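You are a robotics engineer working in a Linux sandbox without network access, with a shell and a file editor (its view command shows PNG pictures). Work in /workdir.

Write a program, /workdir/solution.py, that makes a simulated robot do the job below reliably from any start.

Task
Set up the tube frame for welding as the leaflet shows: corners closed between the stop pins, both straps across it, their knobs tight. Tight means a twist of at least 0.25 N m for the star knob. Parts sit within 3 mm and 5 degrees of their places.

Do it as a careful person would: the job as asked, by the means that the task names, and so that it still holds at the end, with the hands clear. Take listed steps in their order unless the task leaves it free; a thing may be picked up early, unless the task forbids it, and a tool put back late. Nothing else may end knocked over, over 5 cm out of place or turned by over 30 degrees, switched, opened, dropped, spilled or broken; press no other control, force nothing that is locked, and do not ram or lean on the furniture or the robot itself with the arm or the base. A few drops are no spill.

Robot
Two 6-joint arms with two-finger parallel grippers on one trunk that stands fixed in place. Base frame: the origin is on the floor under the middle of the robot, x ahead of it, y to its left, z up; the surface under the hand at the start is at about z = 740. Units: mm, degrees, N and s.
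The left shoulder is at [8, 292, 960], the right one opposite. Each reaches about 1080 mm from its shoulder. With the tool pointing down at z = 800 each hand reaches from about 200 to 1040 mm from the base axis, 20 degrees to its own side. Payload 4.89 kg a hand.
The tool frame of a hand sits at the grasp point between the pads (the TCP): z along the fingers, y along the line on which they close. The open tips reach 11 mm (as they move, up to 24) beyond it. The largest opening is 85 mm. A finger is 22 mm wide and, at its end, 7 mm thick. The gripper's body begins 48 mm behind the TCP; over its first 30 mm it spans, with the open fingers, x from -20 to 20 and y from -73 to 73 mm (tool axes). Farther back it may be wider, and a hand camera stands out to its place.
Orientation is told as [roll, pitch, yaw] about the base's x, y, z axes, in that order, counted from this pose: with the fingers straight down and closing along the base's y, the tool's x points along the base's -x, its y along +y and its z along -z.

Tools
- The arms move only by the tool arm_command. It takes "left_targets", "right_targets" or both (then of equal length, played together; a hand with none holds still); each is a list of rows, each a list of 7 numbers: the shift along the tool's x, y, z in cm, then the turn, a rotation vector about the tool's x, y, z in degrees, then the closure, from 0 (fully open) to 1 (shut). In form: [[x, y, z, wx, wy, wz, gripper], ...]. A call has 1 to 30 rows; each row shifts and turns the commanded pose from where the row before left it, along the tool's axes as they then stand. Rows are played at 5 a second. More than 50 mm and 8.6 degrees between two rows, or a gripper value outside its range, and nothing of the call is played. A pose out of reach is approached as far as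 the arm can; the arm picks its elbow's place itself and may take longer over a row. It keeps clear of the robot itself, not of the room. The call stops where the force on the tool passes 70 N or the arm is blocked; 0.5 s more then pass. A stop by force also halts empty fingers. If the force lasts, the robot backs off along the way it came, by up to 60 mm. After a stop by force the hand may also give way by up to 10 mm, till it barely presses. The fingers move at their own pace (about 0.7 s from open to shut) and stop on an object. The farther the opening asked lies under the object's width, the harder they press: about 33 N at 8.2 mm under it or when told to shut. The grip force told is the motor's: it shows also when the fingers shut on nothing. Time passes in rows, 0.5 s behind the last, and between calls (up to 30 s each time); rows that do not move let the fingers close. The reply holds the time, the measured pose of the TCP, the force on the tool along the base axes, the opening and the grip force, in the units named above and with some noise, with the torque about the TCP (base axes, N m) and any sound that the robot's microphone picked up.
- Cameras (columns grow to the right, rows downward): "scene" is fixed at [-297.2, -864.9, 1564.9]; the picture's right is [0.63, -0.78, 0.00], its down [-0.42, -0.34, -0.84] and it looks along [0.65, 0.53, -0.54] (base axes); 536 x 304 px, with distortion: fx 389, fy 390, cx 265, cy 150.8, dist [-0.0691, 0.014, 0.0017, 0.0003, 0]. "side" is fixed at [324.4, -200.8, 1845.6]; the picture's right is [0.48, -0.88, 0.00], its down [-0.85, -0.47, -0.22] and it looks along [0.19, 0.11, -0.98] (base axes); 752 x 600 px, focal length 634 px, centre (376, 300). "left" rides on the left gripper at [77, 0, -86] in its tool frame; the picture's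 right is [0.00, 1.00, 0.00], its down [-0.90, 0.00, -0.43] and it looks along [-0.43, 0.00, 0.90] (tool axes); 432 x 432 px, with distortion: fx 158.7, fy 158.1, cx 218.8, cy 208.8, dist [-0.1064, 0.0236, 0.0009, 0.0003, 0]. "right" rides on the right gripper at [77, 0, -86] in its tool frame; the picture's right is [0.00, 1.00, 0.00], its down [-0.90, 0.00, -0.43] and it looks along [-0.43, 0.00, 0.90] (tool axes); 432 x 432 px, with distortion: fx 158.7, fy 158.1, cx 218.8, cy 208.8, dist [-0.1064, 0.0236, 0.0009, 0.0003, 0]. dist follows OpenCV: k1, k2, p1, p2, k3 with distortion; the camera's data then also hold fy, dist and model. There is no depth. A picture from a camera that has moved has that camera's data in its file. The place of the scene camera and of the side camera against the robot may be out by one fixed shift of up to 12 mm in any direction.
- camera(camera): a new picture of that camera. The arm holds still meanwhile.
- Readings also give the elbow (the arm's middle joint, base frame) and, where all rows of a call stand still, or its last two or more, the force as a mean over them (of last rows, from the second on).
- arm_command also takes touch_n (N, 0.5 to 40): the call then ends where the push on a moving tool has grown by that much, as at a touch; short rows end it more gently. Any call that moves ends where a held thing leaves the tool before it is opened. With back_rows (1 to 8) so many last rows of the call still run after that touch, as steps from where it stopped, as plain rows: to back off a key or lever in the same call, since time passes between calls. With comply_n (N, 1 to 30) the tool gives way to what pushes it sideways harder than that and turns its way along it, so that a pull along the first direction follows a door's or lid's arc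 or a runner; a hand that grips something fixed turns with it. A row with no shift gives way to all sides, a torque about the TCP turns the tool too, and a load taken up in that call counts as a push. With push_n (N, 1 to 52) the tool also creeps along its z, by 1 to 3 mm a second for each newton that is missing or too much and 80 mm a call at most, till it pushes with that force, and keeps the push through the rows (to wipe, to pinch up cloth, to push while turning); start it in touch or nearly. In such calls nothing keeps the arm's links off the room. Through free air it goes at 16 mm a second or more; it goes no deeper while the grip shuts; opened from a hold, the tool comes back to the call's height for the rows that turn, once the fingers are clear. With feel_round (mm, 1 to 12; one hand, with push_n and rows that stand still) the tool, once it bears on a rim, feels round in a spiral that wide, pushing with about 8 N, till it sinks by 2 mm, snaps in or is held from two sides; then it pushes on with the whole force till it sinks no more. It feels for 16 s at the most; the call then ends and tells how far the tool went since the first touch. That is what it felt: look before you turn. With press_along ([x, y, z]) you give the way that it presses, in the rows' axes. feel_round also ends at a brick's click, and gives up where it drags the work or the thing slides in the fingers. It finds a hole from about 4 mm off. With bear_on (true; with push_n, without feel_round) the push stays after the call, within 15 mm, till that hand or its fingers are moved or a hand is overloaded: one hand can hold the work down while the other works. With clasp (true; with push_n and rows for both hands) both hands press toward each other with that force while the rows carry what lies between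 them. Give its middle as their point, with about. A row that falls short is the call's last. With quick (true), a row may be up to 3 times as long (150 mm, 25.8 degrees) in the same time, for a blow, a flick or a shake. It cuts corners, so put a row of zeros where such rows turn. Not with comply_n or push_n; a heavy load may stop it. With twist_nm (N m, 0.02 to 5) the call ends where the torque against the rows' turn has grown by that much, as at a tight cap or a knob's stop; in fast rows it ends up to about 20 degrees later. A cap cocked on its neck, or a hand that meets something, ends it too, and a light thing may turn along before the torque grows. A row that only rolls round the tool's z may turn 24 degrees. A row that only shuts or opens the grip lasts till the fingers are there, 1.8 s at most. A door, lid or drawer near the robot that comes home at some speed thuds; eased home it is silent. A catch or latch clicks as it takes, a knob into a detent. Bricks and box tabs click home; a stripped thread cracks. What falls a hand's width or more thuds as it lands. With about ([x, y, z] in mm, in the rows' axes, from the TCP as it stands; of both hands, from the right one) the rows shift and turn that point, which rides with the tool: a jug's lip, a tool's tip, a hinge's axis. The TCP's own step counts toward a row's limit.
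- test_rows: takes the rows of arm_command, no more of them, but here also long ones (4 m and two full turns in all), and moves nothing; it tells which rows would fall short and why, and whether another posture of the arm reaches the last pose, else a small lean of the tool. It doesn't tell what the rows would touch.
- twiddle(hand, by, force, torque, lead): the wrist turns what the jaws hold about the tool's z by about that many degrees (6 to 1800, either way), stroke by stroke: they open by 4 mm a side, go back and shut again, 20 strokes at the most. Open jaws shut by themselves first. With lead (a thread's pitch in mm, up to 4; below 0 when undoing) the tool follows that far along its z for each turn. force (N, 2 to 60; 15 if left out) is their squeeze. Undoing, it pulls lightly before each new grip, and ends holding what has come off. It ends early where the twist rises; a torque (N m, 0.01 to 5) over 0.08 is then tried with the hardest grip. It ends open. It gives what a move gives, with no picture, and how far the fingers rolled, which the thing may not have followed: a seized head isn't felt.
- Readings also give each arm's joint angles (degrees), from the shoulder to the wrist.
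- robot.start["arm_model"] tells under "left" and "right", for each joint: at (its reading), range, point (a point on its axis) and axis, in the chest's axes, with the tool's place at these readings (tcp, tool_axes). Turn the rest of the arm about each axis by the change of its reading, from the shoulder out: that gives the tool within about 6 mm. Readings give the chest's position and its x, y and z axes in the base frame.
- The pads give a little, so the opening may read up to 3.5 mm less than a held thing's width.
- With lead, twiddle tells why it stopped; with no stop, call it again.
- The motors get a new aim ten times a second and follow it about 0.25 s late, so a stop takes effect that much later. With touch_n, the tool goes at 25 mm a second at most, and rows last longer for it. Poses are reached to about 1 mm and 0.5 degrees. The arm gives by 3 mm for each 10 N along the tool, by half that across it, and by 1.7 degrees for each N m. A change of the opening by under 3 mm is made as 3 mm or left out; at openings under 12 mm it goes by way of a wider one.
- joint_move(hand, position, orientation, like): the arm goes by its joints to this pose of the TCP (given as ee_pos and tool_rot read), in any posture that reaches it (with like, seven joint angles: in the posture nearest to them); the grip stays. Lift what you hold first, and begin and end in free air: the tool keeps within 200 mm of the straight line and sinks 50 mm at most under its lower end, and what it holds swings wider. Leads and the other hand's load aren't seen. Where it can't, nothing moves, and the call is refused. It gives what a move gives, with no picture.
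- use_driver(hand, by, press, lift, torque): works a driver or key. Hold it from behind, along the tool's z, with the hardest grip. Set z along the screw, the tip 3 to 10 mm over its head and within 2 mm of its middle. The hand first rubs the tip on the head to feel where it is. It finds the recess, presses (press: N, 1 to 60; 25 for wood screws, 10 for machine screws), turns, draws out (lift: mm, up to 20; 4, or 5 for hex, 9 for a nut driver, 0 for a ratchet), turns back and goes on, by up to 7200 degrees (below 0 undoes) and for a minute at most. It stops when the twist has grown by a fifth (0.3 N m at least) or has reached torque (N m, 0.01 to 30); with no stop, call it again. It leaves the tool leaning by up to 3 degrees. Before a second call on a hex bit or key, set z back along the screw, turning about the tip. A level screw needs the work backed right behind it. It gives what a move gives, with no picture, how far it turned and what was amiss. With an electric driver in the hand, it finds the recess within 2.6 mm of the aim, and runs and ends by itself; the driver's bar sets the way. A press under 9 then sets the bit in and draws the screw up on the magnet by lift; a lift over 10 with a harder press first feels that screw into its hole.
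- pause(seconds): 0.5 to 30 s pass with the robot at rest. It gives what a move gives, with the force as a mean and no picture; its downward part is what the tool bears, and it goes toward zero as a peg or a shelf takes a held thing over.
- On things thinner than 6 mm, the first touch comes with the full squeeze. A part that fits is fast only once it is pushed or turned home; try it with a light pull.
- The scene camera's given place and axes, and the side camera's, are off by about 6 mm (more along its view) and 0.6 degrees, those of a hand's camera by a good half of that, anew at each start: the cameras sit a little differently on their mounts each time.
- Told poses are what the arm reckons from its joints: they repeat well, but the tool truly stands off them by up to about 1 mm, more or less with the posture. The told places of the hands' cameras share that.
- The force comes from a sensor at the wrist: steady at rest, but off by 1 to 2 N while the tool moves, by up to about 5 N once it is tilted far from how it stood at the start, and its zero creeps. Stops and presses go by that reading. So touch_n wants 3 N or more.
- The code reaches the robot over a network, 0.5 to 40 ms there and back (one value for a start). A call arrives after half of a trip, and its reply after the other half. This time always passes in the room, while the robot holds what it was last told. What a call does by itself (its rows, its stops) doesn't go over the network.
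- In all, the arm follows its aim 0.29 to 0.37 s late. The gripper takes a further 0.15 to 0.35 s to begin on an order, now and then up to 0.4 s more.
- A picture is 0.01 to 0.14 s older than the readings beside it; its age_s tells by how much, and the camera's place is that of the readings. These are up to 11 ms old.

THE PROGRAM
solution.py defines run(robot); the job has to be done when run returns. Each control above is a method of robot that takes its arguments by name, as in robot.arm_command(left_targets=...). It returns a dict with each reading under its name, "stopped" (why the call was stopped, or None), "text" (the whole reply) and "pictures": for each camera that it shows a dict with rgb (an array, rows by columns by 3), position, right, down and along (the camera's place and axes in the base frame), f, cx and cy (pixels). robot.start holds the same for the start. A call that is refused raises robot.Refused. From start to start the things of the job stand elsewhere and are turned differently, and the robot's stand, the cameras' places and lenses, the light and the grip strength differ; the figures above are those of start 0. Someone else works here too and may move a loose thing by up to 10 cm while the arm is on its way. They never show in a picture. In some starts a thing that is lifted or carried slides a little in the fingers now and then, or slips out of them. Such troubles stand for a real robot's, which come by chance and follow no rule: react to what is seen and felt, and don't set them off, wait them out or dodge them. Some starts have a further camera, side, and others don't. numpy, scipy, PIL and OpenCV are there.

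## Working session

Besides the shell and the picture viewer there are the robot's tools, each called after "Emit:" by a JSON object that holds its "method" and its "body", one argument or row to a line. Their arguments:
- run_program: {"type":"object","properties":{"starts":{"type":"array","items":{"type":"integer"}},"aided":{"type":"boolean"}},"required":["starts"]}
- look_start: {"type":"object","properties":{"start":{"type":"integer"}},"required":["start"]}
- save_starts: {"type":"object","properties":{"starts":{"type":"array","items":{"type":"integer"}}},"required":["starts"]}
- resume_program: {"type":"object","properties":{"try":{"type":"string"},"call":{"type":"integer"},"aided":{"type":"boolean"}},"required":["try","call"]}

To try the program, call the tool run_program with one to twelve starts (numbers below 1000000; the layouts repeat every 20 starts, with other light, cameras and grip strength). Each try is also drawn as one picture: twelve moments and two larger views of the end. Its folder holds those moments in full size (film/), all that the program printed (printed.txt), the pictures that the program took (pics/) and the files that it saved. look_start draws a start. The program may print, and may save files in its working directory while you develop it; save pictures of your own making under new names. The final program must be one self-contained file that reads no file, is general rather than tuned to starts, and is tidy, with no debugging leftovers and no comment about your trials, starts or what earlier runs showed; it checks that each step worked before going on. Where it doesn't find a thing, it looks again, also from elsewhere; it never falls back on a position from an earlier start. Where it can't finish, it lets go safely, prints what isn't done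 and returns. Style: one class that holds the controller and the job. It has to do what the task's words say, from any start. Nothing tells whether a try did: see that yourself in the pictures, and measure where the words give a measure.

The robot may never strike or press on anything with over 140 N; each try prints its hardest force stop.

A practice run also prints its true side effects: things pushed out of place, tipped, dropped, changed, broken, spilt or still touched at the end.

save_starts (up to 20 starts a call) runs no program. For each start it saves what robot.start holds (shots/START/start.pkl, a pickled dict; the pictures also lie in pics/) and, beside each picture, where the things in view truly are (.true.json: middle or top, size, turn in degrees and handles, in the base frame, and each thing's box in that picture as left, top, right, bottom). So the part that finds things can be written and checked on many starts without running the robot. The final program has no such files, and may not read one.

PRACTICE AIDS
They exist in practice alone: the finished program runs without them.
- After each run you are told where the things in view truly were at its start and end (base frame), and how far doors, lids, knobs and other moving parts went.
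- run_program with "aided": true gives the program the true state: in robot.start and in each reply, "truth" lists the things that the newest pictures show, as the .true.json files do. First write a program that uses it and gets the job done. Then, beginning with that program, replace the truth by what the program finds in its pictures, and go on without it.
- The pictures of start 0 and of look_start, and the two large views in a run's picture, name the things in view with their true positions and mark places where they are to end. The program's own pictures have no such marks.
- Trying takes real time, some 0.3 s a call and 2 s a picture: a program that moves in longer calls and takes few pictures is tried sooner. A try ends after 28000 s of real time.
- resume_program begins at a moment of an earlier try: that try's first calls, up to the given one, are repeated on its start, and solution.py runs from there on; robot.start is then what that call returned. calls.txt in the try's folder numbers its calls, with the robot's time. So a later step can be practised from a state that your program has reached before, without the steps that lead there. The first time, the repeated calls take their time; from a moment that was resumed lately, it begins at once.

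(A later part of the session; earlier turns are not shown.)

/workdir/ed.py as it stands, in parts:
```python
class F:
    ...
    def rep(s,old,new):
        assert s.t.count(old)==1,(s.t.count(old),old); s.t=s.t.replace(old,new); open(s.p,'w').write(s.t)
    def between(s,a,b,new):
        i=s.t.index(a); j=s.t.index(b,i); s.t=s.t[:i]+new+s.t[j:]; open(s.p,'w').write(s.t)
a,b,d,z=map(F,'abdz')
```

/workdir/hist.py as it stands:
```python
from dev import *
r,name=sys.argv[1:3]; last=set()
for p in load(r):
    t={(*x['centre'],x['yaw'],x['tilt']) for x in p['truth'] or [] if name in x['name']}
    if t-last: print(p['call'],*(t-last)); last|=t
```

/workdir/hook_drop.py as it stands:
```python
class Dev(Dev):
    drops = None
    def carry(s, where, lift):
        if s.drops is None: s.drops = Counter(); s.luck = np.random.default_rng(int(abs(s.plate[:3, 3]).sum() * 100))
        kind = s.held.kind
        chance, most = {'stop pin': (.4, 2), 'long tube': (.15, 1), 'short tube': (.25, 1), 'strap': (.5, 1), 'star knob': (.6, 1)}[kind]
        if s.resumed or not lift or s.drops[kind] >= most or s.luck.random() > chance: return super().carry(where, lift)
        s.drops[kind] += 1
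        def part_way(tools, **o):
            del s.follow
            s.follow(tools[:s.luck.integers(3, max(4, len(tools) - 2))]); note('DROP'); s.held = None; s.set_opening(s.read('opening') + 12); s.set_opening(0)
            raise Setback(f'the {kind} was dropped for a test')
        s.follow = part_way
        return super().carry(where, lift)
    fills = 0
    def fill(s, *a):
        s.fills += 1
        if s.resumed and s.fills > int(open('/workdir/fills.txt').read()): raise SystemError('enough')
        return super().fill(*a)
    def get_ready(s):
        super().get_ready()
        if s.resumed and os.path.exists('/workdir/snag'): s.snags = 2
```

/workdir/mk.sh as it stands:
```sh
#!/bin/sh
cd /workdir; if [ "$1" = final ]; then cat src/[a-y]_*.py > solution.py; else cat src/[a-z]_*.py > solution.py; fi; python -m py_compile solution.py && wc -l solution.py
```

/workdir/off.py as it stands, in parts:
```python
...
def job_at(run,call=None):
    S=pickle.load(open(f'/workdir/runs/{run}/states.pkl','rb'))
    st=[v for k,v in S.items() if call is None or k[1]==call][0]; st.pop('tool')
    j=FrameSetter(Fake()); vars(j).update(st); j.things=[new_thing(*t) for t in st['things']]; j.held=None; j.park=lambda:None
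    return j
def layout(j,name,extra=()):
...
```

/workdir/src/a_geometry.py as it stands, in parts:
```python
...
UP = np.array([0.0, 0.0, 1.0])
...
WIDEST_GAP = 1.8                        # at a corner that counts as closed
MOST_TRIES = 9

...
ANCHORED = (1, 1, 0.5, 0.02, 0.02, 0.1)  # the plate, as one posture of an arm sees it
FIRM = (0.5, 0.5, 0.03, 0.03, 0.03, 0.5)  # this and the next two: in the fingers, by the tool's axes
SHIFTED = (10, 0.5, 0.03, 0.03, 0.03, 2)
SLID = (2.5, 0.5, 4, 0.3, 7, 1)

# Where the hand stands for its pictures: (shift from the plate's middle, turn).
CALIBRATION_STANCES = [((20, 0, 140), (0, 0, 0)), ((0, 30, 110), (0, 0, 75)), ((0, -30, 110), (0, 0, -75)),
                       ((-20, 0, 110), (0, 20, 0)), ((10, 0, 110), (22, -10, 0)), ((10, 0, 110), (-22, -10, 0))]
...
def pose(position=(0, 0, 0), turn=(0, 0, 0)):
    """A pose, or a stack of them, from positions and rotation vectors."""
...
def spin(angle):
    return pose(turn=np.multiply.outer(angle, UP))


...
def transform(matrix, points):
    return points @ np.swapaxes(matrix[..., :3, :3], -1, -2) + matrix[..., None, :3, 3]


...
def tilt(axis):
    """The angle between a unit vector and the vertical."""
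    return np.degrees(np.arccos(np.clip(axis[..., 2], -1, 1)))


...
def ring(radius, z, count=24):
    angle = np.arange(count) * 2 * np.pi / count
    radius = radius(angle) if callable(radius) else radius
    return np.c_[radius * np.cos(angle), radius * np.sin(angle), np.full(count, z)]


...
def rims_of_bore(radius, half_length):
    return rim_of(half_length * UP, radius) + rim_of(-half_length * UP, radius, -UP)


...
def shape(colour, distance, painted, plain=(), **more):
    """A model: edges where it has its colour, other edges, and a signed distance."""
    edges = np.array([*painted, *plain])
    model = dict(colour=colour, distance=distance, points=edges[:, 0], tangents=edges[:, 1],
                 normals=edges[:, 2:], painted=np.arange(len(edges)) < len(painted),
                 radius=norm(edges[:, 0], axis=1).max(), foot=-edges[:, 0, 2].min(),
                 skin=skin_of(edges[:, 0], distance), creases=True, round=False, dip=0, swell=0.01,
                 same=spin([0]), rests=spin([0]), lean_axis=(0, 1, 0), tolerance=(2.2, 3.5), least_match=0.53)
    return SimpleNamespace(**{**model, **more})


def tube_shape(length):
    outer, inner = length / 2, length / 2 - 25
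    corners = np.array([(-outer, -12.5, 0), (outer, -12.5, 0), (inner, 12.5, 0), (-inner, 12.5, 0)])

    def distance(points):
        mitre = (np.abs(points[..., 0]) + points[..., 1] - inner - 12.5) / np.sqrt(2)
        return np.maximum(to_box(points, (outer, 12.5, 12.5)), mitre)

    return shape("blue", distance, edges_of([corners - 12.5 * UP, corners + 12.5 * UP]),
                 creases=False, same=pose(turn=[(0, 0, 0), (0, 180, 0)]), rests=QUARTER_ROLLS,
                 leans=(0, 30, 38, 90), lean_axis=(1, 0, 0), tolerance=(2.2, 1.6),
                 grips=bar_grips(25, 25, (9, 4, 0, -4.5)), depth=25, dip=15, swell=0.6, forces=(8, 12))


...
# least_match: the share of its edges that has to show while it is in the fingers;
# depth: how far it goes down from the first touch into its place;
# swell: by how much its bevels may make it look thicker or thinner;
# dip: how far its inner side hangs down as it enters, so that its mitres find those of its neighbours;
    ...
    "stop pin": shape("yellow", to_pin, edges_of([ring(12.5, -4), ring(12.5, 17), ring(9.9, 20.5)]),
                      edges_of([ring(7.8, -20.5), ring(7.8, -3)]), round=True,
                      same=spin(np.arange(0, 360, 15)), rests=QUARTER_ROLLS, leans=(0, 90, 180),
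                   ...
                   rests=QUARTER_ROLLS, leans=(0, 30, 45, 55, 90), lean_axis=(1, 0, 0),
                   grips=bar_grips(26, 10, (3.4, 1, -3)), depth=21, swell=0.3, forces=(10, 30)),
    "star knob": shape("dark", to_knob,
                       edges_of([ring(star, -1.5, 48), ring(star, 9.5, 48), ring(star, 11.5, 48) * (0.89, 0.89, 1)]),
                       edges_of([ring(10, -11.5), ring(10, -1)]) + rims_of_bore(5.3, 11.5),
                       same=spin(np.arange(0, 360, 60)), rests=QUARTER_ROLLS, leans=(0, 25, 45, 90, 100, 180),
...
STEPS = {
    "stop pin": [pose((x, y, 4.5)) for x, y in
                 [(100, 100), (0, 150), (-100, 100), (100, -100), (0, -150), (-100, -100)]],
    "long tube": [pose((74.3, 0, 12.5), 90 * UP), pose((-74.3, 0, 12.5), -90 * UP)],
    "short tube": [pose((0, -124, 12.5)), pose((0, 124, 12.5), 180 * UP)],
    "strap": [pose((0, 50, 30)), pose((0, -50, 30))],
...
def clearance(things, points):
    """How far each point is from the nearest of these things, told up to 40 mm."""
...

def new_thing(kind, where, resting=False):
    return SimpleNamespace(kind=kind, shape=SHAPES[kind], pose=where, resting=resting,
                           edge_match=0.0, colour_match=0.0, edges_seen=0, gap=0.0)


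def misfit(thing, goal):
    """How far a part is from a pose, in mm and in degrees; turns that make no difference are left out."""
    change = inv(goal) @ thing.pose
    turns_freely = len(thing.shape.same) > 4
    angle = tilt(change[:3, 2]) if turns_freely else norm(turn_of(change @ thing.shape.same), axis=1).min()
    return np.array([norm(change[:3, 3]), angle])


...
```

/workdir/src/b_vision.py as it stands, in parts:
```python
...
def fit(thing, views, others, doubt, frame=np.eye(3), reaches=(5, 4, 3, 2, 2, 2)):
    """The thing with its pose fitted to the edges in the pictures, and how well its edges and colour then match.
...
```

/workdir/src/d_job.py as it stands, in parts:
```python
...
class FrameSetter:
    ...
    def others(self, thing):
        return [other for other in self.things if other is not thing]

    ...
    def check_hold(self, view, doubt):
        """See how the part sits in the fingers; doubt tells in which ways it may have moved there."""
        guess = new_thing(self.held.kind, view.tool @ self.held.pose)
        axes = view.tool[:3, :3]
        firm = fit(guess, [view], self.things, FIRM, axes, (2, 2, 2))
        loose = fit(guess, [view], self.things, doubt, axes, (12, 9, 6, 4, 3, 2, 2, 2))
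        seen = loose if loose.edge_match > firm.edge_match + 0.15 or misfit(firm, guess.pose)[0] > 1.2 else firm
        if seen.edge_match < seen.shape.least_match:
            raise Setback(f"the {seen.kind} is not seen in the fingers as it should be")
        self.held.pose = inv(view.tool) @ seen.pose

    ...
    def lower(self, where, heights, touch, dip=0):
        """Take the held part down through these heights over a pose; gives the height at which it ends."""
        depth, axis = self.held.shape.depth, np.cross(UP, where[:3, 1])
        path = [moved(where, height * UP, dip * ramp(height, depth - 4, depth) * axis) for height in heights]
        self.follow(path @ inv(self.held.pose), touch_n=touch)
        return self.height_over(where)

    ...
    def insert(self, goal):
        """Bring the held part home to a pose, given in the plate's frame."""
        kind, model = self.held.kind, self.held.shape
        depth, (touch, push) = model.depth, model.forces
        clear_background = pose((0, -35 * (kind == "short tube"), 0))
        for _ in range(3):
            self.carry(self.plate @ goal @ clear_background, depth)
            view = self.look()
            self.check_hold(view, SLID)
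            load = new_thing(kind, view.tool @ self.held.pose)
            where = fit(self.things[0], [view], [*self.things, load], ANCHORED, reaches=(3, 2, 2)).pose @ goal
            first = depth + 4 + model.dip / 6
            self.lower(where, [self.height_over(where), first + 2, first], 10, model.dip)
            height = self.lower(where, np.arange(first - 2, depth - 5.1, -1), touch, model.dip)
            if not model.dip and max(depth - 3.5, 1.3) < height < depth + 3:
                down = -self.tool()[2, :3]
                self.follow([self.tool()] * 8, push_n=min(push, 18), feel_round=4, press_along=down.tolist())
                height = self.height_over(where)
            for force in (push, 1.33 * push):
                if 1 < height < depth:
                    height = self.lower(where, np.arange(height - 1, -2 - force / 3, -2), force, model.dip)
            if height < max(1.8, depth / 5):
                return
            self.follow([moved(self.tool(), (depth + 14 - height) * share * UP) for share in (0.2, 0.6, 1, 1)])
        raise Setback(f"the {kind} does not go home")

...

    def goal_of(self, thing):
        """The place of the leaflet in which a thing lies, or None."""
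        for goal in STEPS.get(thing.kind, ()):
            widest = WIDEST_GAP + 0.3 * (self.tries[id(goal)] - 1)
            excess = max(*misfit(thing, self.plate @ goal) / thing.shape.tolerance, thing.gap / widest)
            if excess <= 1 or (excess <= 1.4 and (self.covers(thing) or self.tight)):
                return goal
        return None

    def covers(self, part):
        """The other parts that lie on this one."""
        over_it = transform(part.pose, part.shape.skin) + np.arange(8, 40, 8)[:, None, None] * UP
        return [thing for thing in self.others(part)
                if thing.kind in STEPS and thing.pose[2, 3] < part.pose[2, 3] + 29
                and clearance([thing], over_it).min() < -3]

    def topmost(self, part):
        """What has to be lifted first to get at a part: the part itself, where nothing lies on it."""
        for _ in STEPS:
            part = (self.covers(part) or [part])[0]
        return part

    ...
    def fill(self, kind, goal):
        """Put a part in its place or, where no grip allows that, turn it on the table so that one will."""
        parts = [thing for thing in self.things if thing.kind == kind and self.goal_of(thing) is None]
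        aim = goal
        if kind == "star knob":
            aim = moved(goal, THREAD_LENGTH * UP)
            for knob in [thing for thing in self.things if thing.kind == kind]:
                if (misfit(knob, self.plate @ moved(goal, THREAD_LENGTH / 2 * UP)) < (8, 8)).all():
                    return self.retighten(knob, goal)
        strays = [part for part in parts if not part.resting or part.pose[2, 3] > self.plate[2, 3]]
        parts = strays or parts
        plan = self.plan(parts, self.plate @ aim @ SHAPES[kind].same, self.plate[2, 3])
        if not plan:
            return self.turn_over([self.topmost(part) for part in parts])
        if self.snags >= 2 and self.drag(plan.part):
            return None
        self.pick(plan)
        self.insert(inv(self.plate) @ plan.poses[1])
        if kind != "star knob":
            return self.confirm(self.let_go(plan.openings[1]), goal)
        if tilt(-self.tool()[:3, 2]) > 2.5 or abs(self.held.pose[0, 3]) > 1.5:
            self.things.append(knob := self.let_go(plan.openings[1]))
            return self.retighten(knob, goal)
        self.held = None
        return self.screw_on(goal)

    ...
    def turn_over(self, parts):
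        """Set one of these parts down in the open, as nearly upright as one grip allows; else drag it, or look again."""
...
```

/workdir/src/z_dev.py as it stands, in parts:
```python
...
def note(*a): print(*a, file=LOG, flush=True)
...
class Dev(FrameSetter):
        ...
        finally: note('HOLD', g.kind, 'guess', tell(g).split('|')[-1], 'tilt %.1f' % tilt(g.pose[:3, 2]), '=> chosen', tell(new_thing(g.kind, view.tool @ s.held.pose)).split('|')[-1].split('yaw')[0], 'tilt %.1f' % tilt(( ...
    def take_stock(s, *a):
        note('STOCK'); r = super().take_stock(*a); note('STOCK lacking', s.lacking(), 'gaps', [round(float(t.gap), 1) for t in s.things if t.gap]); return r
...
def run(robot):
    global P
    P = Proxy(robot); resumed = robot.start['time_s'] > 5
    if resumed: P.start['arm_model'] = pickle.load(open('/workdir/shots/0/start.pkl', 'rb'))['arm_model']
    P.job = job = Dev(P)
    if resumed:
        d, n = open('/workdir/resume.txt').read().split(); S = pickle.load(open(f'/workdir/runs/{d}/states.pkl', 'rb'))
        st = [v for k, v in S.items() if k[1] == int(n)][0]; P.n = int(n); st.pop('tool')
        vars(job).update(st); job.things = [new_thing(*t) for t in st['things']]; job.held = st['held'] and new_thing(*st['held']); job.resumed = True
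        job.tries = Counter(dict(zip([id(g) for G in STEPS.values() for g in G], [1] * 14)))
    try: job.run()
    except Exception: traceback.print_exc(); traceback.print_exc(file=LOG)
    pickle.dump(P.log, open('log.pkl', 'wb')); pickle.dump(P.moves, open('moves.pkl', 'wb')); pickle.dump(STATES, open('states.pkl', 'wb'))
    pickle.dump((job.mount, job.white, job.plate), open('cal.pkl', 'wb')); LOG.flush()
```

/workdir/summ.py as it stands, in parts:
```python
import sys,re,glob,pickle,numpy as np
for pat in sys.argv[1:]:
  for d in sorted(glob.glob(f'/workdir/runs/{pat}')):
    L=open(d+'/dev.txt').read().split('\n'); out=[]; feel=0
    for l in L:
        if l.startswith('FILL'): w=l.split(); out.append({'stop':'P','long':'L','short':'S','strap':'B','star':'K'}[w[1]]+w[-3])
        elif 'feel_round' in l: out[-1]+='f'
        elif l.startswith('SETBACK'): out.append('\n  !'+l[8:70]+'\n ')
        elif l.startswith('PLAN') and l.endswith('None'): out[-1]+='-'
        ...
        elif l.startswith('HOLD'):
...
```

```bash
cd /workdir && python - <<'E'
from ed import *
a.rep('''FIRM = (0.5, 0.5, 0.03, 0.03, 0.03, 0.5)  # this and the next two: in the fingers, by the tool's axes
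SHIFTED = (10, 0.5, 0.03, 0.03, 0.03, 2)
SLID''','''FIRM = (0.5, 0.5, 0.03, 0.03, 0.03, 0.5)  # this and the rest: in the fingers, by the tool's axes
SHIFTED = (10, 0.5, 0.03, 0.03, 0.03, 2)
SUNK = (1, 0.5, 4, 0.3, 0.4, 1)
SLID''')
a.rep('''same=spin([0]), rests=spin([0]), lean_axis=(0, 1, 0), tolerance=(2.2, 3.5), least_match=0.53)''',
'''same=spin([0]), rests=spin([0]), lean_axis=(0, 1, 0), tolerance=(2.2, 3.5), least_match=0.53,
                 compact=False, seated=1.8)''')
a.rep("depth=25, dip=15, swell=0.6, forces=(8, 12))","depth=25, seated=5, dip=15, swell=0.6, forces=(8, 12))")
a.rep("depth=21, swell=0.3,","depth=21, seated=4.2, swell=0.3,")
a.rep("ring(7.8, -3)]), round=True,","ring(7.8, -3)]), round=True, compact=True,")
a.rep("rims_of_bore(5.3, 11.5),","rims_of_bore(5.3, 11.5), compact=True,")
a.rep('''# depth: how far it goes down from the first touch into its place;
''','''# compact: it is small, and its turn about its own axis does not matter;
# depth: how far it goes down from the first touch into its place; seated: how near to that it is let go of;
''')
a.rep('''    turns_freely = len(thing.shape.same) > 4
    angle = tilt(change[:3, 2]) if turns_freely else''','''    angle = tilt(change[:3, 2]) if thing.shape.compact else''')
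a.rep('''def new_thing(''','''def lies_over(upper, lower):
    """Whether one thing keeps another from being lifted."""
    over_it = transform(lower.pose, lower.shape.skin) + np.arange(8, 40, 8)[:, None, None] * UP
    return upper.pose[2, 3] < lower.pose[2, 3] + 29 and clearance([upper], over_it).min() < -3


def new_thing(''')
d.between('''        over_it = transform(part.pose''','''    def topmost''','''        return [thing for thing in self.others(part) if thing.kind in STEPS and lies_over(thing, part)]

''')
d.rep('''        seen = loose if loose.edge_match > firm.edge_match + 0.15 or misfit(firm, guess.pose)[0] > 1.2 else firm
''','''        seen = loose if loose.edge_match > firm.edge_match + 0.15 or misfit(firm, guess.pose)[0] > 1.2 else firm
XXX''')
d.between('''        firm = fit(guess, [view], self.things, FIRM''','''        if seen.edge_match < seen.shape.least_match''','''        seen = fit(guess, [view], self.things, doubt, axes, LONG_REACHES)
        if doubt is SLID and guess.shape.compact:
            steadier = fit(guess, [view], self.things, SUNK, axes, LONG_REACHES)
            strained = misfit(seen, guess.pose)[1] > 3.5
        else:
            steadier = fit(guess, [view], self.things, FIRM, axes, (2, 2, 2))
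            strained = misfit(steadier, guess.pose)[0] > 1.2
        if not strained and steadier.edge_match > seen.edge_match - 0.15:
            seen = steadier
''')
a.rep('''
# Where the hand stands''','''LONG_REACHES = (12, 9, 6, 4, 3, 2, 2, 2)  # how far off, in pixels, its edges are sought then, round by round

# Where the hand stands''')
d.rep("-2 - force / 3, -2)","-2 - force / 2, -2)")
d.rep("if height < max(1.8, depth / 5):","if height < model.seated:")
d.between('''    def goal_of(self, thing):''','''    def covers(''','''    def goal_of(self, thing):
        """The place of the leaflet in which a thing lies, or None; once work has gone on from it, more leeway holds."""
        later = list(STEPS.values())[[*STEPS, thing.kind].index(thing.kind) + 1:]
        leeway = 1.3 if any(self.tries[id(goal)] for goals in later for goal in goals) else 1
        for goal in STEPS.get(thing.kind, ()):
            widest = WIDEST_GAP + 0.3 * (self.tries[id(goal)] - 1)
            if max(*misfit(thing, self.plate @ goal) / thing.shape.tolerance, thing.gap / widest) <= leeway:
                return goal
        return None

''')
d.rep('''        parts = [thing for thing in self.things if thing.kind == kind and self.goal_of(thing) is None]
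        aim = goal
''','''        loose = [thing for thing in self.things if thing.kind in STEPS and self.goal_of(thing) is None]
        placed = new_thing(kind, self.plate @ goal)
        if in_the_way := [thing for thing in loose if thing.kind != kind and lies_over(placed, thing)]:
            return self.turn_over([self.topmost(thing) for thing in in_the_way])
        parts = [thing for thing in loose if thing.kind == kind]
        aim = goal
''')
z.rep('''    def take_stock(s, *a):''','''    def lower(s, *a):
        h = super().lower(*a); note('     height %.1f' % h); return h
    def take_stock(s, *a):''')
E
cat ed.py; grep -n "XXX" src/*.py; ./mk.sh; sed -n '/def check_hold/,/def carry/p' src/d_job.py
```

```text
class F:
    def __init__(s,n): s.p='/workdir/src/'+{'a':'a_geometry','b':'b_vision','d':'d_job','z':'z_dev'}[n]+'.py'; s.t=open(s.p).read()
    def rep(s,old,new):
        assert s.t.count(old)==1,(s.t.count(old),old); s.t=s.t.replace(old,new); open(s.p,'w').write(s.t)
    def between(s,a,b,new):
        i=s.t.index(a); j=s.t.index(b,i); s.t=s.t[:i]+new+s.t[j:]; open(s.p,'w').write(s.t)
a,b,d,z=map(F,'abdz')
1598 solution.py
    def check_hold(self, view, doubt):
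        """See how the part sits in the fingers; doubt tells in which ways it may have moved there."""
        guess = new_thing(self.held.kind, view.tool @ self.held.pose)
        axes = view.tool[:3, :3]
        seen = fit(guess, [view], self.things, doubt, axes, LONG_REACHES)
        if doubt is SLID and guess.shape.compact:
            steadier = fit(guess, [view], self.things, SUNK, axes, LONG_REACHES)
            strained = misfit(seen, guess.pose)[1] > 3.5
        else:
            steadier = fit(guess, [view], self.things, FIRM, axes, (2, 2, 2))
            strained = misfit(steadier, guess.pose)[0] > 1.2
        if not strained and steadier.edge_match > seen.edge_match - 0.15:
            seen = steadier
        if seen.edge_match < seen.shape.least_match:
            raise Setback(f"the {seen.kind} is not seen in the fingers as it should be")
        self.held.pose = inv(view.tool) @ seen.pose

    def carry(self, where, lift):
```

```bash
cd /workdir && sed -i 's/leeway = 1.3 if/leeway = 1.35 if/' src/d_job.py && ./mk.sh && echo "021_start11 369" > resume.txt
```

```text
1598 solution.py
```

Emit:
{"method": "resume_program", "body": {
  "try": "021_start11",
  "call": 369,
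  "aided": true
}}

```text
start 11: the program ran to its end; ended at 1240 s after 111 calls; force stops 0; side effects: none; picture: runs/022_start11/film.png
truly, at the start (base frame, mm): stop pin middle [575.0, -382.0, 766.0], turned -90.0 degrees; stop pin middle [575.0, -440.0, 766.0], turned -90.0 degrees; stop pin middle [575.0, -498.0, 766.0], turned -90.0 degrees; stop pin middle [635.0, -382.0, 766.0], turned -90.0 degrees; stop pin middle [635.0, -440.0, 766.0], turned -90.0 degrees; stop pin middle [635.0, -498.0, 766.0], turned -90.0 degrees; long mitered tube middle [658.0, 72.0, 752.0], turned -3.0 degrees; short mitered tube middle [646.0, 211.0, 752.0], turned -170.0 degrees; long mitered tube middle [737.0, 141.0, 752.0], turned 0.0 degrees; short mitered tube middle [609.0, 314.0, 752.0], turned 18.0 degrees; clamp strap middle [721.0, -428.0, 745.0], turned -98.0 degrees; clamp strap middle [784.0, -441.0, 745.0], turned -96.0 degrees; star knob middle [848.0, -371.0, 751.0], turned -102.0 degrees; star knob middle [853.0, -461.0, 751.0], turned 162.0 degrees
truly, at the end (base frame, mm): stop pin middle [715.0, 10.0, 776.0], turned -69.0 degrees; stop pin middle [815.0, -240.0, 776.0], turned -68.0 degrees; stop pin middle [615.0, -240.0, 776.0], turned -68.0 degrees; stop pin middle [815.0, -40.0, 776.0], turned -70.0 degrees; stop pin middle [615.0, -40.0, 776.0], turned -102.0 degrees; stop pin middle [715.0, -290.0, 776.0], turned -63.0 degrees; long mitered tube middle [790.0, -140.0, 784.0], turned 90.0 degrees; short mitered tube middle [716.0, -265.0, 784.0], turned 0.0 degrees; long mitered tube middle [640.0, -140.0, 784.0], turned 90.0 degrees; short mitered tube middle [715.0, -16.0, 784.0], turned -180.0 degrees; clamp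 strap middle [715.0, -90.0, 802.0], turned 180.0 degrees; clamp strap middle [715.0, -190.0, 802.0], turned 179.0 degrees; star knob middle [715.0, -90.0, 818.0], turned -156.0 degrees; star knob middle [715.0, -190.0, 818.0], turned 142.0 degrees
Placing a strap: the star knob is not where it was seen.
The frame is set up and both knobs are tight.
```

```bash
cd /workdir && python summ.py '022_*' | cut -c1-200; grep -E "PLAN|height" runs/022_*/dev.txt | cut -c1-150
```

```text
022_start11 K369- B386--- 
  !the star knob is not where it was seen
  B399--- B422f K443
PLAN 0.0s None
PLAN 0.1s ('right', 5.8, array([ 0.  ,  0.  , 20.47]), [(0.0, 0.0), (0.0, -0.0)], [37, 37])
     height -0.2
PLAN 0.1s None
PLAN 0.1s None
PLAN 0.1s None
PLAN 2.2s ('right', 29.3, array([ 11.15,   0.  , -14.32]), [(30.0, -117.0), (60.0, 150.0)], [48, 48])
PLAN 0.1s None
PLAN 0.1s None
PLAN 0.1s None
PLAN 2.2s ('right', 29.3, array([ 11.15,   0.  , -14.32]), [(30.0, -118.0), (60.0, 150.0)], [48, 48])
     height -0.3
PLAN 0.0s ('right', 7.6, array([ 0.  ,  0.  , 20.47]), [(0.0, 0.0), (0.0, 0.0)], [37, 37])
     height 25.2
     height 19.6
PLAN 0.1s ('right', 38.5, array([-11.46,  -6.62,  12.64]), [(30.0, -30.0), (60.0, 30.0)], [52, 52])
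     height 5.2
     height 0.2
```

```bash
cd /workdir && sed -i 's/^MOST_TRIES = 9/MOST_TRIES = 12                         # for each place/' src/a_geometry.py && cp hook_drop.py hook.py && ./mk.sh
```

```text
1598 solution.py
```

Emit:
{"method": "run_program", "body": {
  "starts": [20,21,22,23,24,25,26,27],
  "aided": true
}}

```text
start 20: the program ran to its end; ended at 1406 s after 608 calls; force stops 0; side effects: none; picture: runs/023_start20/film.png
truly, at the start (base frame, mm): stop pin middle [525.0, -382.0, 766.0], turned -90.0 degrees; stop pin middle [525.0, -440.0, 766.0], turned -90.0 degrees; stop pin middle [525.0, -498.0, 766.0], turned -90.0 degrees; stop pin middle [585.0, -382.0, 766.0], turned -90.0 degrees; stop pin middle [585.0, -440.0, 766.0], turned -90.0 degrees; stop pin middle [585.0, -498.0, 766.0], turned -90.0 degrees; long mitered tube middle [684.0, 94.0, 752.0], turned 0.0 degrees; short mitered tube middle [660.0, 196.0, 752.0], turned 176.0 degrees; long mitered tube middle [702.0, 139.0, 752.0], turned 0.0 degrees; short mitered tube middle [674.0, 272.0, 752.0], turned 168.0 degrees; clamp strap middle [669.0, -450.0, 745.0], turned -96.0 degrees; clamp strap middle [726.0, -490.0, 745.0], turned -92.0 degrees; star knob middle [746.0, -346.0, 751.0], turned -96.0 degrees; star knob middle [816.0, -487.0, 751.0], turned -93.0 degrees
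truly, at the end (base frame, mm): 
Placing a stop pin: the stop pin was dropped for a test.
Placing a stop pin: the stop pin was dropped for a test.
Placing a star knob: the star knob was dropped for a test.
Placing a star knob: the star knob is not where it was seen.
Placing a star knob: the star knob is not where it was seen.
Placing a star knob: the star knob slipped out of the fingers.
Giving up: a star knob could not be placed.
Not done: the star knob at (0, -50) on the plate.

start 21: the program ran to its end; ended at 1317 s after 538 calls; force stops 0; side effects: none; picture: runs/023_start21/film.png
truly, at the start (base frame, mm): stop pin middle [625.0, -282.0, 766.0], turned -90.0 degrees; stop pin middle [625.0, -340.0, 766.0], turned -90.0 degrees; stop pin middle [625.0, -398.0, 766.0], turned -90.0 degrees; stop pin middle [685.0, -282.0, 766.0], turned -90.0 degrees; stop pin middle [685.0, -340.0, 766.0], turned -90.0 degrees; stop pin middle [685.0, -398.0, 766.0], turned -90.0 degrees; long mitered tube middle [717.0, 171.0, 752.0], turned -7.0 degrees; short mitered tube middle [666.0, 309.0, 752.0], turned 178.0 degrees; long mitered tube middle [760.0, 246.0, 752.0], turned -5.0 degrees; short mitered tube middle [876.0, 354.0, 752.0], turned -173.0 degrees; clamp strap middle [758.0, -334.0, 745.0], turned -84.0 degrees; clamp strap middle [818.0, -348.0, 745.0], turned -93.0 degrees; star knob middle [934.0, -272.0, 751.0], turned -62.0 degrees; star knob middle [902.0, -372.0, 751.0], turned -73.0 degrees
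truly, at the end (base frame, mm): stop pin middle [765.0, 110.0, 776.0], turned -79.0 degrees; stop pin middle [865.0, -140.0, 776.0], turned -79.0 degrees; stop pin middle [665.0, -140.0, 776.0], turned -70.0 degrees; stop pin middle [865.0, 60.0, 776.0], turned 6.0 degrees; stop pin middle [665.0, 60.0, 776.0], turned -45.0 degrees; stop pin middle [765.0, -190.0, 776.0], turned -79.0 degrees; long mitered tube middle [690.0, -40.0, 784.0], turned -90.0 degrees; short mitered tube middle [765.0, -164.0, 784.0], turned 0.0 degrees; long mitered tube middle [840.0, -40.0, 784.0], turned 90.0 degrees; short mitered tube middle [766.0, 84.0, 784.0], turned -180.0 degrees; clamp strap middle [765.0, 10.0, 802.0], turned 0.0 degrees; clamp strap middle [765.0, -90.0, 802.0], turned -180.0 degrees; star knob middle [765.0, -90.0, 818.0], turned -89.0 degrees; star knob middle [765.0, 10.0, 818.0], turned -31.0 degrees
Placing a stop pin: the stop pin was dropped for a test.
Placing a stop pin: the stop pin was dropped for a test.
Placing a long tube: the long tube was dropped for a test.
Placing a short tube: the short tube was dropped for a test.
Placing a strap: the strap was dropped for a test.
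Placing a star knob: the star knob was dropped for a test.
Placing a star knob: the fingers did not close on the star knob.
The frame is set up and both knobs are tight.

start 22: the program ran to its end; ended at 1018 s after 400 calls; force stops 0; side effects: none; picture: runs/023_start22/film.png
truly, at the start (base frame, mm): stop pin middle [475.0, -232.0, 766.0], turned -90.0 degrees; stop pin middle [475.0, -290.0, 766.0], turned -90.0 degrees; stop pin middle [475.0, -348.0, 766.0], turned -90.0 degrees; stop pin middle [535.0, -232.0, 766.0], turned -90.0 degrees; stop pin middle [535.0, -290.0, 766.0], turned -90.0 degrees; stop pin middle [535.0, -348.0, 766.0], turned -90.0 degrees; long mitered tube middle [538.0, 234.0, 752.0], turned 6.0 degrees; short mitered tube middle [585.0, 358.0, 752.0], turned 178.0 degrees; long mitered tube middle [629.0, 305.0, 752.0], turned 2.0 degrees; short mitered tube middle [475.0, 494.0, 752.0], turned -52.0 degrees; clamp strap middle [612.0, -313.0, 745.0], turned -88.0 degrees; clamp strap middle [677.0, -327.0, 745.0], turned -90.0 degrees; star knob middle [815.0, -175.0, 751.0], turned -79.0 degrees; star knob middle [848.0, -297.0, 751.0], turned -11.0 degrees; leaflet middle [904.0, 85.0, 873.0], turned -84.0 degrees
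truly, at the end (base frame, mm): stop pin middle [615.0, 160.0, 776.0], turned -69.0 degrees; stop pin middle [515.0, 110.0, 776.0], turned -65.0 degrees; stop pin middle [615.0, -140.0, 776.0], turned -69.0 degrees; stop pin middle [715.0, 110.0, 776.0], turned -65.0 degrees; stop pin middle [515.0, -90.0, 776.0], turned -142.0 degrees; stop pin middle [715.0, -90.0, 776.0], turned -72.0 degrees; long mitered tube middle [690.0, 10.0, 784.0], turned 90.0 degrees; short mitered tube middle [615.0, -115.0, 784.0], turned 0.0 degrees; long mitered tube middle [541.0, 10.0, 784.0], turned 90.0 degrees; short mitered tube middle [616.0, 134.0, 784.0], turned -180.0 degrees; clamp strap middle [615.0, 60.0, 802.0], turned 180.0 degrees; clamp strap middle [615.0, -40.0, 802.0], turned 180.0 degrees; star knob middle [615.0, 60.0, 818.0], turned -89.0 degrees; star knob middle [615.0, -40.0, 818.0], turned 24.0 degrees
Placing a stop pin: the stop pin was dropped for a test.
Placing a stop pin: the stop pin was dropped for a test.
Placing a long tube: the long tube was dropped for a test.
Placing a short tube: the short tube was dropped for a test.
Placing a strap: the strap was dropped for a test.
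The frame is set up and both knobs are tight.

start 23: the program ran to its end; ended at 510 s after 283 calls; force stops 0; side effects: none; picture: runs/023_start23/film.png
truly, at the start (base frame, mm): stop pin middle [525.0, -282.0, 766.0], turned -90.0 degrees; stop pin middle [525.0, -340.0, 766.0], turned -90.0 degrees; stop pin middle [525.0, -398.0, 766.0], turned -90.0 degrees; stop pin middle [585.0, -282.0, 766.0], turned -90.0 degrees; stop pin middle [585.0, -340.0, 766.0], turned -90.0 degrees; stop pin middle [585.0, -398.0, 766.0], turned -90.0 degrees; long mitered tube middle [675.0, 178.0, 752.0], turned -6.0 degrees; short mitered tube middle [644.0, 319.0, 752.0], turned -178.0 degrees; long mitered tube middle [614.0, 268.0, 752.0], turned 0.0 degrees; short mitered tube middle [547.0, 382.0, 752.0], turned 173.0 degrees; clamp strap middle [650.0, -385.0, 745.0], turned -97.0 degrees; clamp strap middle [704.0, -348.0, 745.0], turned -92.0 degrees; star knob middle [819.0, -296.0, 751.0], turned -64.0 degrees; star knob middle [786.0, -374.0, 751.0], turned -56.0 degrees
truly, at the end (base frame, mm): stop pin middle [765.0, 60.0, 776.0], turned -83.0 degrees; stop pin middle [565.0, 60.0, 776.0], turned -62.0 degrees; stop pin middle [665.0, -190.0, 776.0], turned -70.0 degrees; stop pin middle [603.0, -235.0, 752.0], turned 37.0 degrees; stop pin middle [665.0, 110.0, 776.0], turned -58.0 degrees; stop pin middle [765.0, -140.0, 776.0], turned -84.0 degrees; long mitered tube middle [675.0, 178.0, 752.0], turned -6.0 degrees; short mitered tube middle [644.0, 319.0, 752.0], turned -178.0 degrees; long mitered tube middle [614.0, 268.0, 752.0], turned 0.0 degrees; short mitered tube middle [547.0, 382.0, 752.0], turned 173.0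 degrees; clamp strap middle [650.0, -385.0, 745.0], turned -97.0 degrees; clamp strap middle [704.0, -348.0, 745.0], turned -92.0 degrees; star knob middle [819.0, -296.0, 751.0], turned -64.0 degrees; star knob middle [786.0, -374.0, 751.0], turned -56.0 degrees
Placing a stop pin: the stop pin was dropped for a test.
Placing a stop pin: the stop pin was dropped for a test.
Giving up: a stop pin could not be placed.
Not done: the stop pin at (-100, -100) on the plate.
Not done: the long tube at (74, 0) on the plate.
Not done: the long tube at (-74, 0) on the plate.
Not done: the short tube at (0, -124) on the plate.
Not done: the short tube at (0, 124) on the plate.
Not done: the strap at (0, 50) on the plate.
Not done: the strap at (0, -50) on the plate.
Not done: the star knob at (0, 50) on the plate.
Not done: the star knob at (0, -50) on the plate.

start 24: the program ran to its end; ended at 1118 s after 443 calls; force stops 0; side effects: none; picture: runs/023_start24/film.png
truly, at the start (base frame, mm): stop pin middle [525.0, -382.0, 766.0], turned -90.0 degrees; stop pin middle [525.0, -440.0, 766.0], turned -90.0 degrees; stop pin middle [525.0, -498.0, 766.0], turned -90.0 degrees; stop pin middle [585.0, -382.0, 766.0], turned -90.0 degrees; stop pin middle [585.0, -440.0, 766.0], turned -90.0 degrees; stop pin middle [585.0, -498.0, 766.0], turned -90.0 degrees; long mitered tube middle [685.0, 69.0, 752.0], turned -11.0 degrees; short mitered tube middle [570.0, 221.0, 752.0], turned 167.0 degrees; long mitered tube middle [583.0, 153.0, 752.0], turned 0.0 degrees; short mitered tube middle [691.0, 353.0, 752.0], turned 160.0 degrees; clamp strap middle [657.0, -453.0, 745.0], turned -92.0 degrees; clamp strap middle [712.0, -458.0, 745.0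], turned -95.0 degrees; star knob middle [791.0, -350.0, 751.0], turned 154.0 degrees; star knob middle [805.0, -459.0, 751.0], turned -62.0 degrees
truly, at the end (base frame, mm): stop pin middle [665.0, 10.0, 776.0], turned -60.0 degrees; stop pin middle [765.0, -240.0, 776.0], turned -70.0 degrees; stop pin middle [565.0, -240.0, 776.0], turned -59.0 degrees; stop pin middle [765.0, -40.0, 776.0], turned -70.0 degrees; stop pin middle [565.0, -40.0, 776.0], turned -52.0 degrees; stop pin middle [665.0, -290.0, 776.0], turned -73.0 degrees; long mitered tube middle [590.0, -140.0, 784.0], turned 90.0 degrees; short mitered tube middle [665.0, -264.0, 784.0], turned 0.0 degrees; long mitered tube middle [740.0, -140.0, 784.0], turned 90.0 degrees; short mitered tube middle [665.0, -16.0, 784.0], turned -180.0 degrees; clamp strap middle [665.0, -90.0, 802.0], turned 1.0 degrees; clamp strap middle [665.0, -190.0, 802.0], turned 179.0 degrees; star knob middle [665.0, -90.0, 818.0], turned 148.0 degrees; star knob middle [665.0, -190.0, 818.0], turned -95.0 degrees
Placing a stop pin: the stop pin was dropped for a test.
Placing a stop pin: the stop pin was dropped for a test.
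Placing a long tube: the long tube was dropped for a test.
Placing a strap: the strap was dropped for a test.
Placing a star knob: the star knob was dropped for a test.
The frame is set up and both knobs are tight.

start 25: the program ran to its end; ended at 963 s after 338 calls; force stops 0; side effects: none; picture: runs/023_start25/film.png
truly, at the start (base frame, mm): stop pin middle [475.0, -382.0, 766.0], turned -90.0 degrees; stop pin middle [475.0, -440.0, 766.0], turned -90.0 degrees; stop pin middle [475.0, -498.0, 766.0], turned -90.0 degrees; stop pin middle [535.0, -382.0, 766.0], turned -90.0 degrees; stop pin middle [535.0, -440.0, 766.0], turned -90.0 degrees; stop pin middle [535.0, -498.0, 766.0], turned -90.0 degrees; long mitered tube middle [622.0, 101.0, 752.0], turned -1.0 degrees; short mitered tube middle [530.0, 245.0, 752.0], turned 175.0 degrees; long mitered tube middle [555.0, 161.0, 752.0], turned -4.0 degrees; short mitered tube middle [588.0, 356.0, 752.0], turned -145.0 degrees; clamp strap middle [618.0, -381.0, 745.0], turned -92.0 degrees; clamp strap middle [673.0, -418.0, 745.0], turned -96.0 degrees; star knob middle [756.0, -340.0, 751.0], turned -93.0 degrees; star knob middle [735.0, -443.0, 751.0], turned 118.0 degrees
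truly, at the end (base frame, mm): stop pin middle [615.0, 10.0, 776.0], turned -52.0 degrees; stop pin middle [715.0, -240.0, 776.0], turned -75.0 degrees; stop pin middle [515.0, -240.0, 776.0], turned -59.0 degrees; stop pin middle [715.0, -40.0, 776.0], turned -62.0 degrees; stop pin middle [515.0, -40.0, 776.0], turned -37.0 degrees; stop pin middle [615.0, -290.0, 776.0], turned -63.0 degrees; long mitered tube middle [690.0, -140.0, 784.0], turned 90.0 degrees; short mitered tube middle [615.0, -265.0, 784.0], turned 0.0 degrees; long mitered tube middle [541.0, -140.0, 784.0], turned -90.0 degrees; short mitered tube middle [616.0, -16.0, 784.0], turned 180.0 degrees; clamp strap middle [615.0, -90.0, 802.0], turned 180.0 degrees; clamp strap middle [615.0, -190.0, 802.0], turned 180.0 degrees; star knob middle [615.0, -90.0, 818.0], turned -39.0 degrees; star knob middle [615.0, -190.0, 818.0], turned 81.0 degrees
Placing a strap: the strap was dropped for a test.
Placing a strap: the fingers met something on their way to the strap.
The frame is set up and both knobs are tight.

start 26: the program ran to its end; ended at 1255 s after 510 calls; force stops 0; side effects: none; picture: runs/023_start26/film.png
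truly, at the start (base frame, mm): stop pin middle [525.0, -282.0, 766.0], turned -90.0 degrees; stop pin middle [525.0, -340.0, 766.0], turned -90.0 degrees; stop pin middle [525.0, -398.0, 766.0], turned -90.0 degrees; stop pin middle [585.0, -282.0, 766.0], turned -90.0 degrees; stop pin middle [585.0, -340.0, 766.0], turned -90.0 degrees; stop pin middle [585.0, -398.0, 766.0], turned -90.0 degrees; long mitered tube middle [684.0, 187.0, 752.0], turned 6.0 degrees; short mitered tube middle [600.0, 310.0, 752.0], turned -180.0 degrees; long mitered tube middle [598.0, 259.0, 752.0], turned 2.0 degrees; short mitered tube middle [563.0, 436.0, 752.0], turned 68.0 degrees; clamp strap middle [665.0, -294.0, 745.0], turned -99.0 degrees; clamp strap middle [728.0, -360.0, 745.0], turned -90.0 degrees; star knob middle [803.0, -305.0, 751.0], turned 105.0 degrees; star knob middle [903.0, -318.0, 751.0], turned -8.0 degrees
truly, at the end (base frame, mm): stop pin middle [665.0, 110.0, 776.0], turned -56.0 degrees; stop pin middle [765.0, -140.0, 776.0], turned -85.0 degrees; stop pin middle [565.0, -140.0, 776.0], turned -66.0 degrees; stop pin middle [765.0, 60.0, 776.0], turned -71.0 degrees; stop pin middle [565.0, 60.0, 776.0], turned -53.0 degrees; stop pin middle [665.0, -190.0, 776.0], turned -73.0 degrees; long mitered tube middle [740.0, -40.0, 784.0], turned 90.0 degrees; short mitered tube middle [666.0, 84.0, 784.0], turned 180.0 degrees; long mitered tube middle [590.0, -41.0, 784.0], turned -90.0 degrees; short mitered tube middle [665.0, -164.0, 784.0], turned 0.0 degrees; clamp strap middle [665.0, -90.0, 802.0], turned 180.0 degrees; clamp strap middle [665.0, 10.0, 802.0], turned -180.0 degrees; star knob middle [665.0, 10.0, 818.0], turned 149.0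 degrees; star knob middle [665.0, -90.0, 818.0], turned -144.0 degrees
Placing a strap: the fingers met something on their way to the strap.
Placing a strap: the strap was dropped for a test.
Placing a star knob: the star knob was dropped for a test.
Placing a star knob: the star knob is not seen in its place.
Giving up: a star knob could not be placed.
Not done: the star knob at (0, -50) on the plate.

start 27: the program ran to its end; ended at 1305 s after 516 calls; force stops 0; side effects: none; picture: runs/023_start27/film.png
truly, at the start (base frame, mm): stop pin middle [575.0, -282.0, 766.0], turned -90.0 degrees; stop pin middle [575.0, -340.0, 766.0], turned -90.0 degrees; stop pin middle [575.0, -398.0, 766.0], turned -90.0 degrees; stop pin middle [635.0, -282.0, 766.0], turned -90.0 degrees; stop pin middle [635.0, -340.0, 766.0], turned -90.0 degrees; stop pin middle [635.0, -398.0, 766.0], turned -90.0 degrees; long mitered tube middle [727.0, 180.0, 752.0], turned -1.0 degrees; short mitered tube middle [693.0, 335.0, 752.0], turned 176.0 degrees; long mitered tube middle [756.0, 262.0, 752.0], turned -1.0 degrees; short mitered tube middle [655.0, 450.0, 752.0], turned -43.0 degrees; clamp strap middle [730.0, -374.0, 745.0], turned -88.0 degrees; clamp strap middle [775.0, -340.0, 745.0], turned -90.0 degrees; star knob middle [933.0, -238.0, 751.0], turned -46.0 degrees; star knob middle [864.0, -357.0, 751.0], turned 90.0 degrees
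truly, at the end (base frame, mm): stop pin middle [715.0, 110.0, 776.0], turned -57.0 degrees; stop pin middle [815.0, -140.0, 776.0], turned -82.0 degrees; stop pin middle [615.0, -140.0, 776.0], turned -75.0 degrees; stop pin middle [815.0, 60.0, 776.0], turned -71.0 degrees; stop pin middle [615.0, 60.0, 776.0], turned -146.0 degrees; stop pin middle [715.0, -190.0, 776.0], turned -80.0 degrees; long mitered tube middle [640.0, -39.0, 784.0], turned -90.0 degrees; short mitered tube middle [714.0, -164.0, 784.0], turned -180.0 degrees; long mitered tube middle [790.0, -39.0, 784.0], turned 90.0 degrees; short mitered tube middle [715.0, 85.0, 784.0], turned 180.0 degrees; clamp strap middle [715.0, -90.0, 802.0], turned 180.0 degrees; clamp strap middle [715.0, 10.0, 802.0], turned 179.0 degrees; star knob middle [715.0, 10.0, 818.0], turned -37.0 degrees; star knob middle [715.0, -90.0, 818.0], turned 81.0 degrees
Placing a stop pin: the stop pin was dropped for a test.
Placing a stop pin: the stop pin was dropped for a test.
Placing a long tube: the fingers met something on their way to the long tube.
Placing a short tube: the short tube was dropped for a test.
Placing a strap: the strap was dropped for a test.
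Placing a star knob: the star knob was dropped for a test.
The frame is set up and both knobs are tight.
```

```bash
cd /workdir && rm hook.py; python summ.py '023_*' | grep -v HOLD | tr -d '\n' | sed 's/023_/\n023_/g; s/  */ /g; s/the [a-z ]* was dropped for a test/drop/g'; echo
```

```text
023_start20 P52 P68 !drop P86 !drop P104 P120f P135 P151 f P166 f L187 L202 S217 S234 B257 f B274f K295 !drop K357---- K410---- !the star knob is not where it was seen K427------- K443 !the star knob is not where it was seen K496 !the star knob slipped out of the fingers K512 K535------- K541------- K547------- K553------- K559------- K565------- K571------- K577------- K583------- K589------- K595------- K601-------
023_start21 P52 !drop P70 !drop P90 P108f P123f P138 P154 P170 L192 !drop L213------ L223 L238--- L256 S271 !drop S290--- S308 S324 B347 !drop B365f B380f K401 !drop K425 !the fingers did not close on the star knob K449 K472------ K489----- K508
023_start22 P52 P68f P83 !drop P101 !drop P119 P134 P149 P164f L187 L202 !drop L221 S236 S252 !drop S271 B292f B308 !drop B326f K347 K370
023_start23 P52 !drop P114f P129f P145 !drop P163f P178 P194 P210--- P216--- P222--- P228--- P234--- P240--- P246--- P252--- P258--- P264--- P270--- P276---
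023_start24 P52 !drop P70 !drop P88f P103 P118f P133 P149 P164 L185 L200 !drop L219 S234 S250 B273 !drop B291f B306f K327 K350 !drop K405
023_start25 P52 P67 P82 P97 P112 P127 L148 L163 S178 S195 B217 !drop B237f B252 !the fingers met something on their way to the strap B264f K285 K308
023_start26 P52 P67 P83 P98 P113 P128 L149 L164 S179 S197 S218- B224 !the fingers met something on their way to the strap B237 !drop B255f B270f K291 K314 !drop K376 !the star knob is not seen in its place K448------ K455------ K461------ K467------ K473------ K479------ K485------ K491------ K497------ K503------
023_start27 P52 P68 P84 !drop P102f P121 P137f P152 !drop P170 L191 !the fingers met something on their way to the long tube L203 L219 S238 !drop S258--- S278 S293 B314f B330 !drop B348f K369 !drop K393- B411--- B430f K451 K477 f
```

```bash
cd /workdir && python hist.py 023_start20 knob; python hist.py 023_start26 knob;  python hist.py 023_start23 pin | grep -v "776.0\|766.0\|80[0-9].0"; cat > t29.py <<'E'
from off import *
ims=[]
for r,c in (('023_start23',210),('023_start20',535),('023_start26',448)):
    j=job_at(r,c); ims.append(layout(j,None)[150:700,400:1200])
    print(r,[(t.kind,transform(inv(j.plate),t.pose[None,:3,3])[0],t.pose[:3,2]) for t in j.things if t.kind in('stop pin','star knob') and j.goal_of(t) is None])
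cv2.imwrite('o.png',cv2.resize(np.hstack(ims),None,fx=.65,fy=.65,interpolation=cv2.INTER_AREA))
E
python t29.py
```

```text
3 (746.0, -346.0, 751.0, -96.0, 0) (816.0, -487.0, 751.0, -93.0, 0)
302 (746.0, -346.0, 752.0, -96.0, 0)
309 (689.0, -160.0, 783.0, -114.0, 180)
3 (903.0, -318.0, 751.0, -8.0, 0) (803.0, -305.0, 751.0, 105.0, 0)
298 (803.0, -305.0, 752.0, 105.0, 0)
300 (664.0, 10.0, 841.0, -180.0, 0)
314 (665.0, 10.0, 818.0, 149.0, 0)
321 (903.0, -318.0, 752.0, -8.0, 0)
328 (894.0, -232.0, 753.0, 135.0, 175)
383 (894.0, -232.0, 753.0, 136.0, 175)
385 (668.0, -89.0, 840.0, -119.0, 175)
404 (665.0, -90.0, 818.0, -144.0, 180)
66 (603.0, -235.0, 752.0, 37.0, 90)
159 (532.0, -268.0, 782.0, -89.0, 0)
170 (532.0, -269.0, 783.0, -89.0, 1)Traceback (most recent call last):
  File "/workdir/t29.py", line 5, in <module>
    print(r,[(t.kind,transform(inv(j.plate),t.pose[None,:3,3])[0],t.pose[:3,2]) for t in j.things if t.kind in('stop pin','star knob') and j.goal_of(t) is None])
                                                                                                                                           ~~~~~~~~~^^^
  File "d_job", line 546, in goal_of
IndexError: list index out of range
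```

View /workdir/o.png

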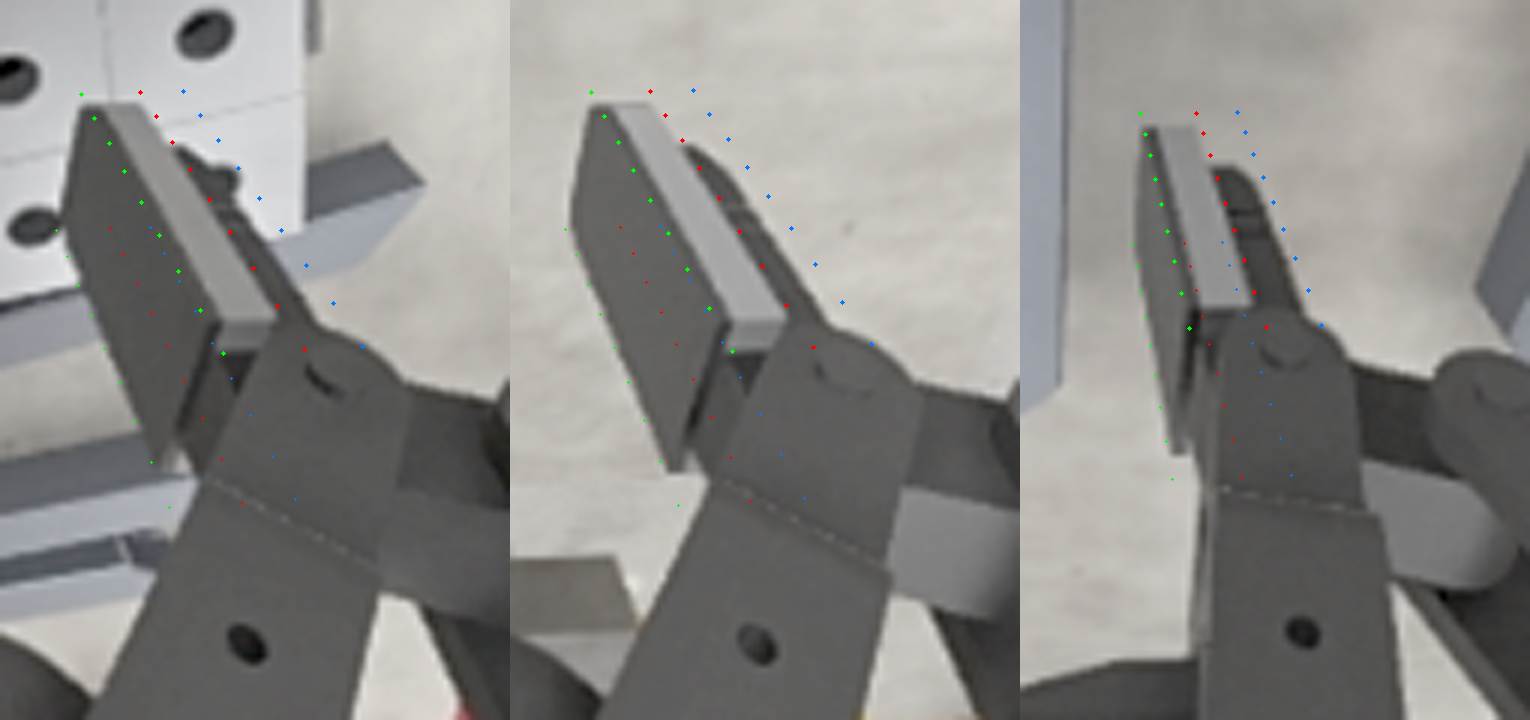

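```bash
cd /workdir && sed -i 's/j.held=None; j.park/j.held=None; j.tries=Counter(dict(zip([id(g) for G in STEPS.values() for g in G],st["tries"]))); j.park/' off.py && sed -i 's/\[1\] \* 14/[min(n, 1) for n in st["tries"]]/' src/z_dev.py && python t29.py
```

```text
023_start23 [('star knob', array([ 119.62, -334.44,  -20.53]), array([-0.,  0.,  1.])), ('star knob', array([ 152.95, -256.09,  -20.53]), array([-0.,  0.,  1.])), ('stop pin', array([ -71.26, -181.69,  -19.51]), array([ 0.45, -0.89, -0.  ]))]
023_start20 [('star knob', array([ 124.26, -124.68,  -20.5 ]), array([ 0.,  0., -1.]))]
023_start26 [('star knob', array([ 450.93, -400.26,  -14.15]), array([-0.45,  0.02, -0.89]))]
```

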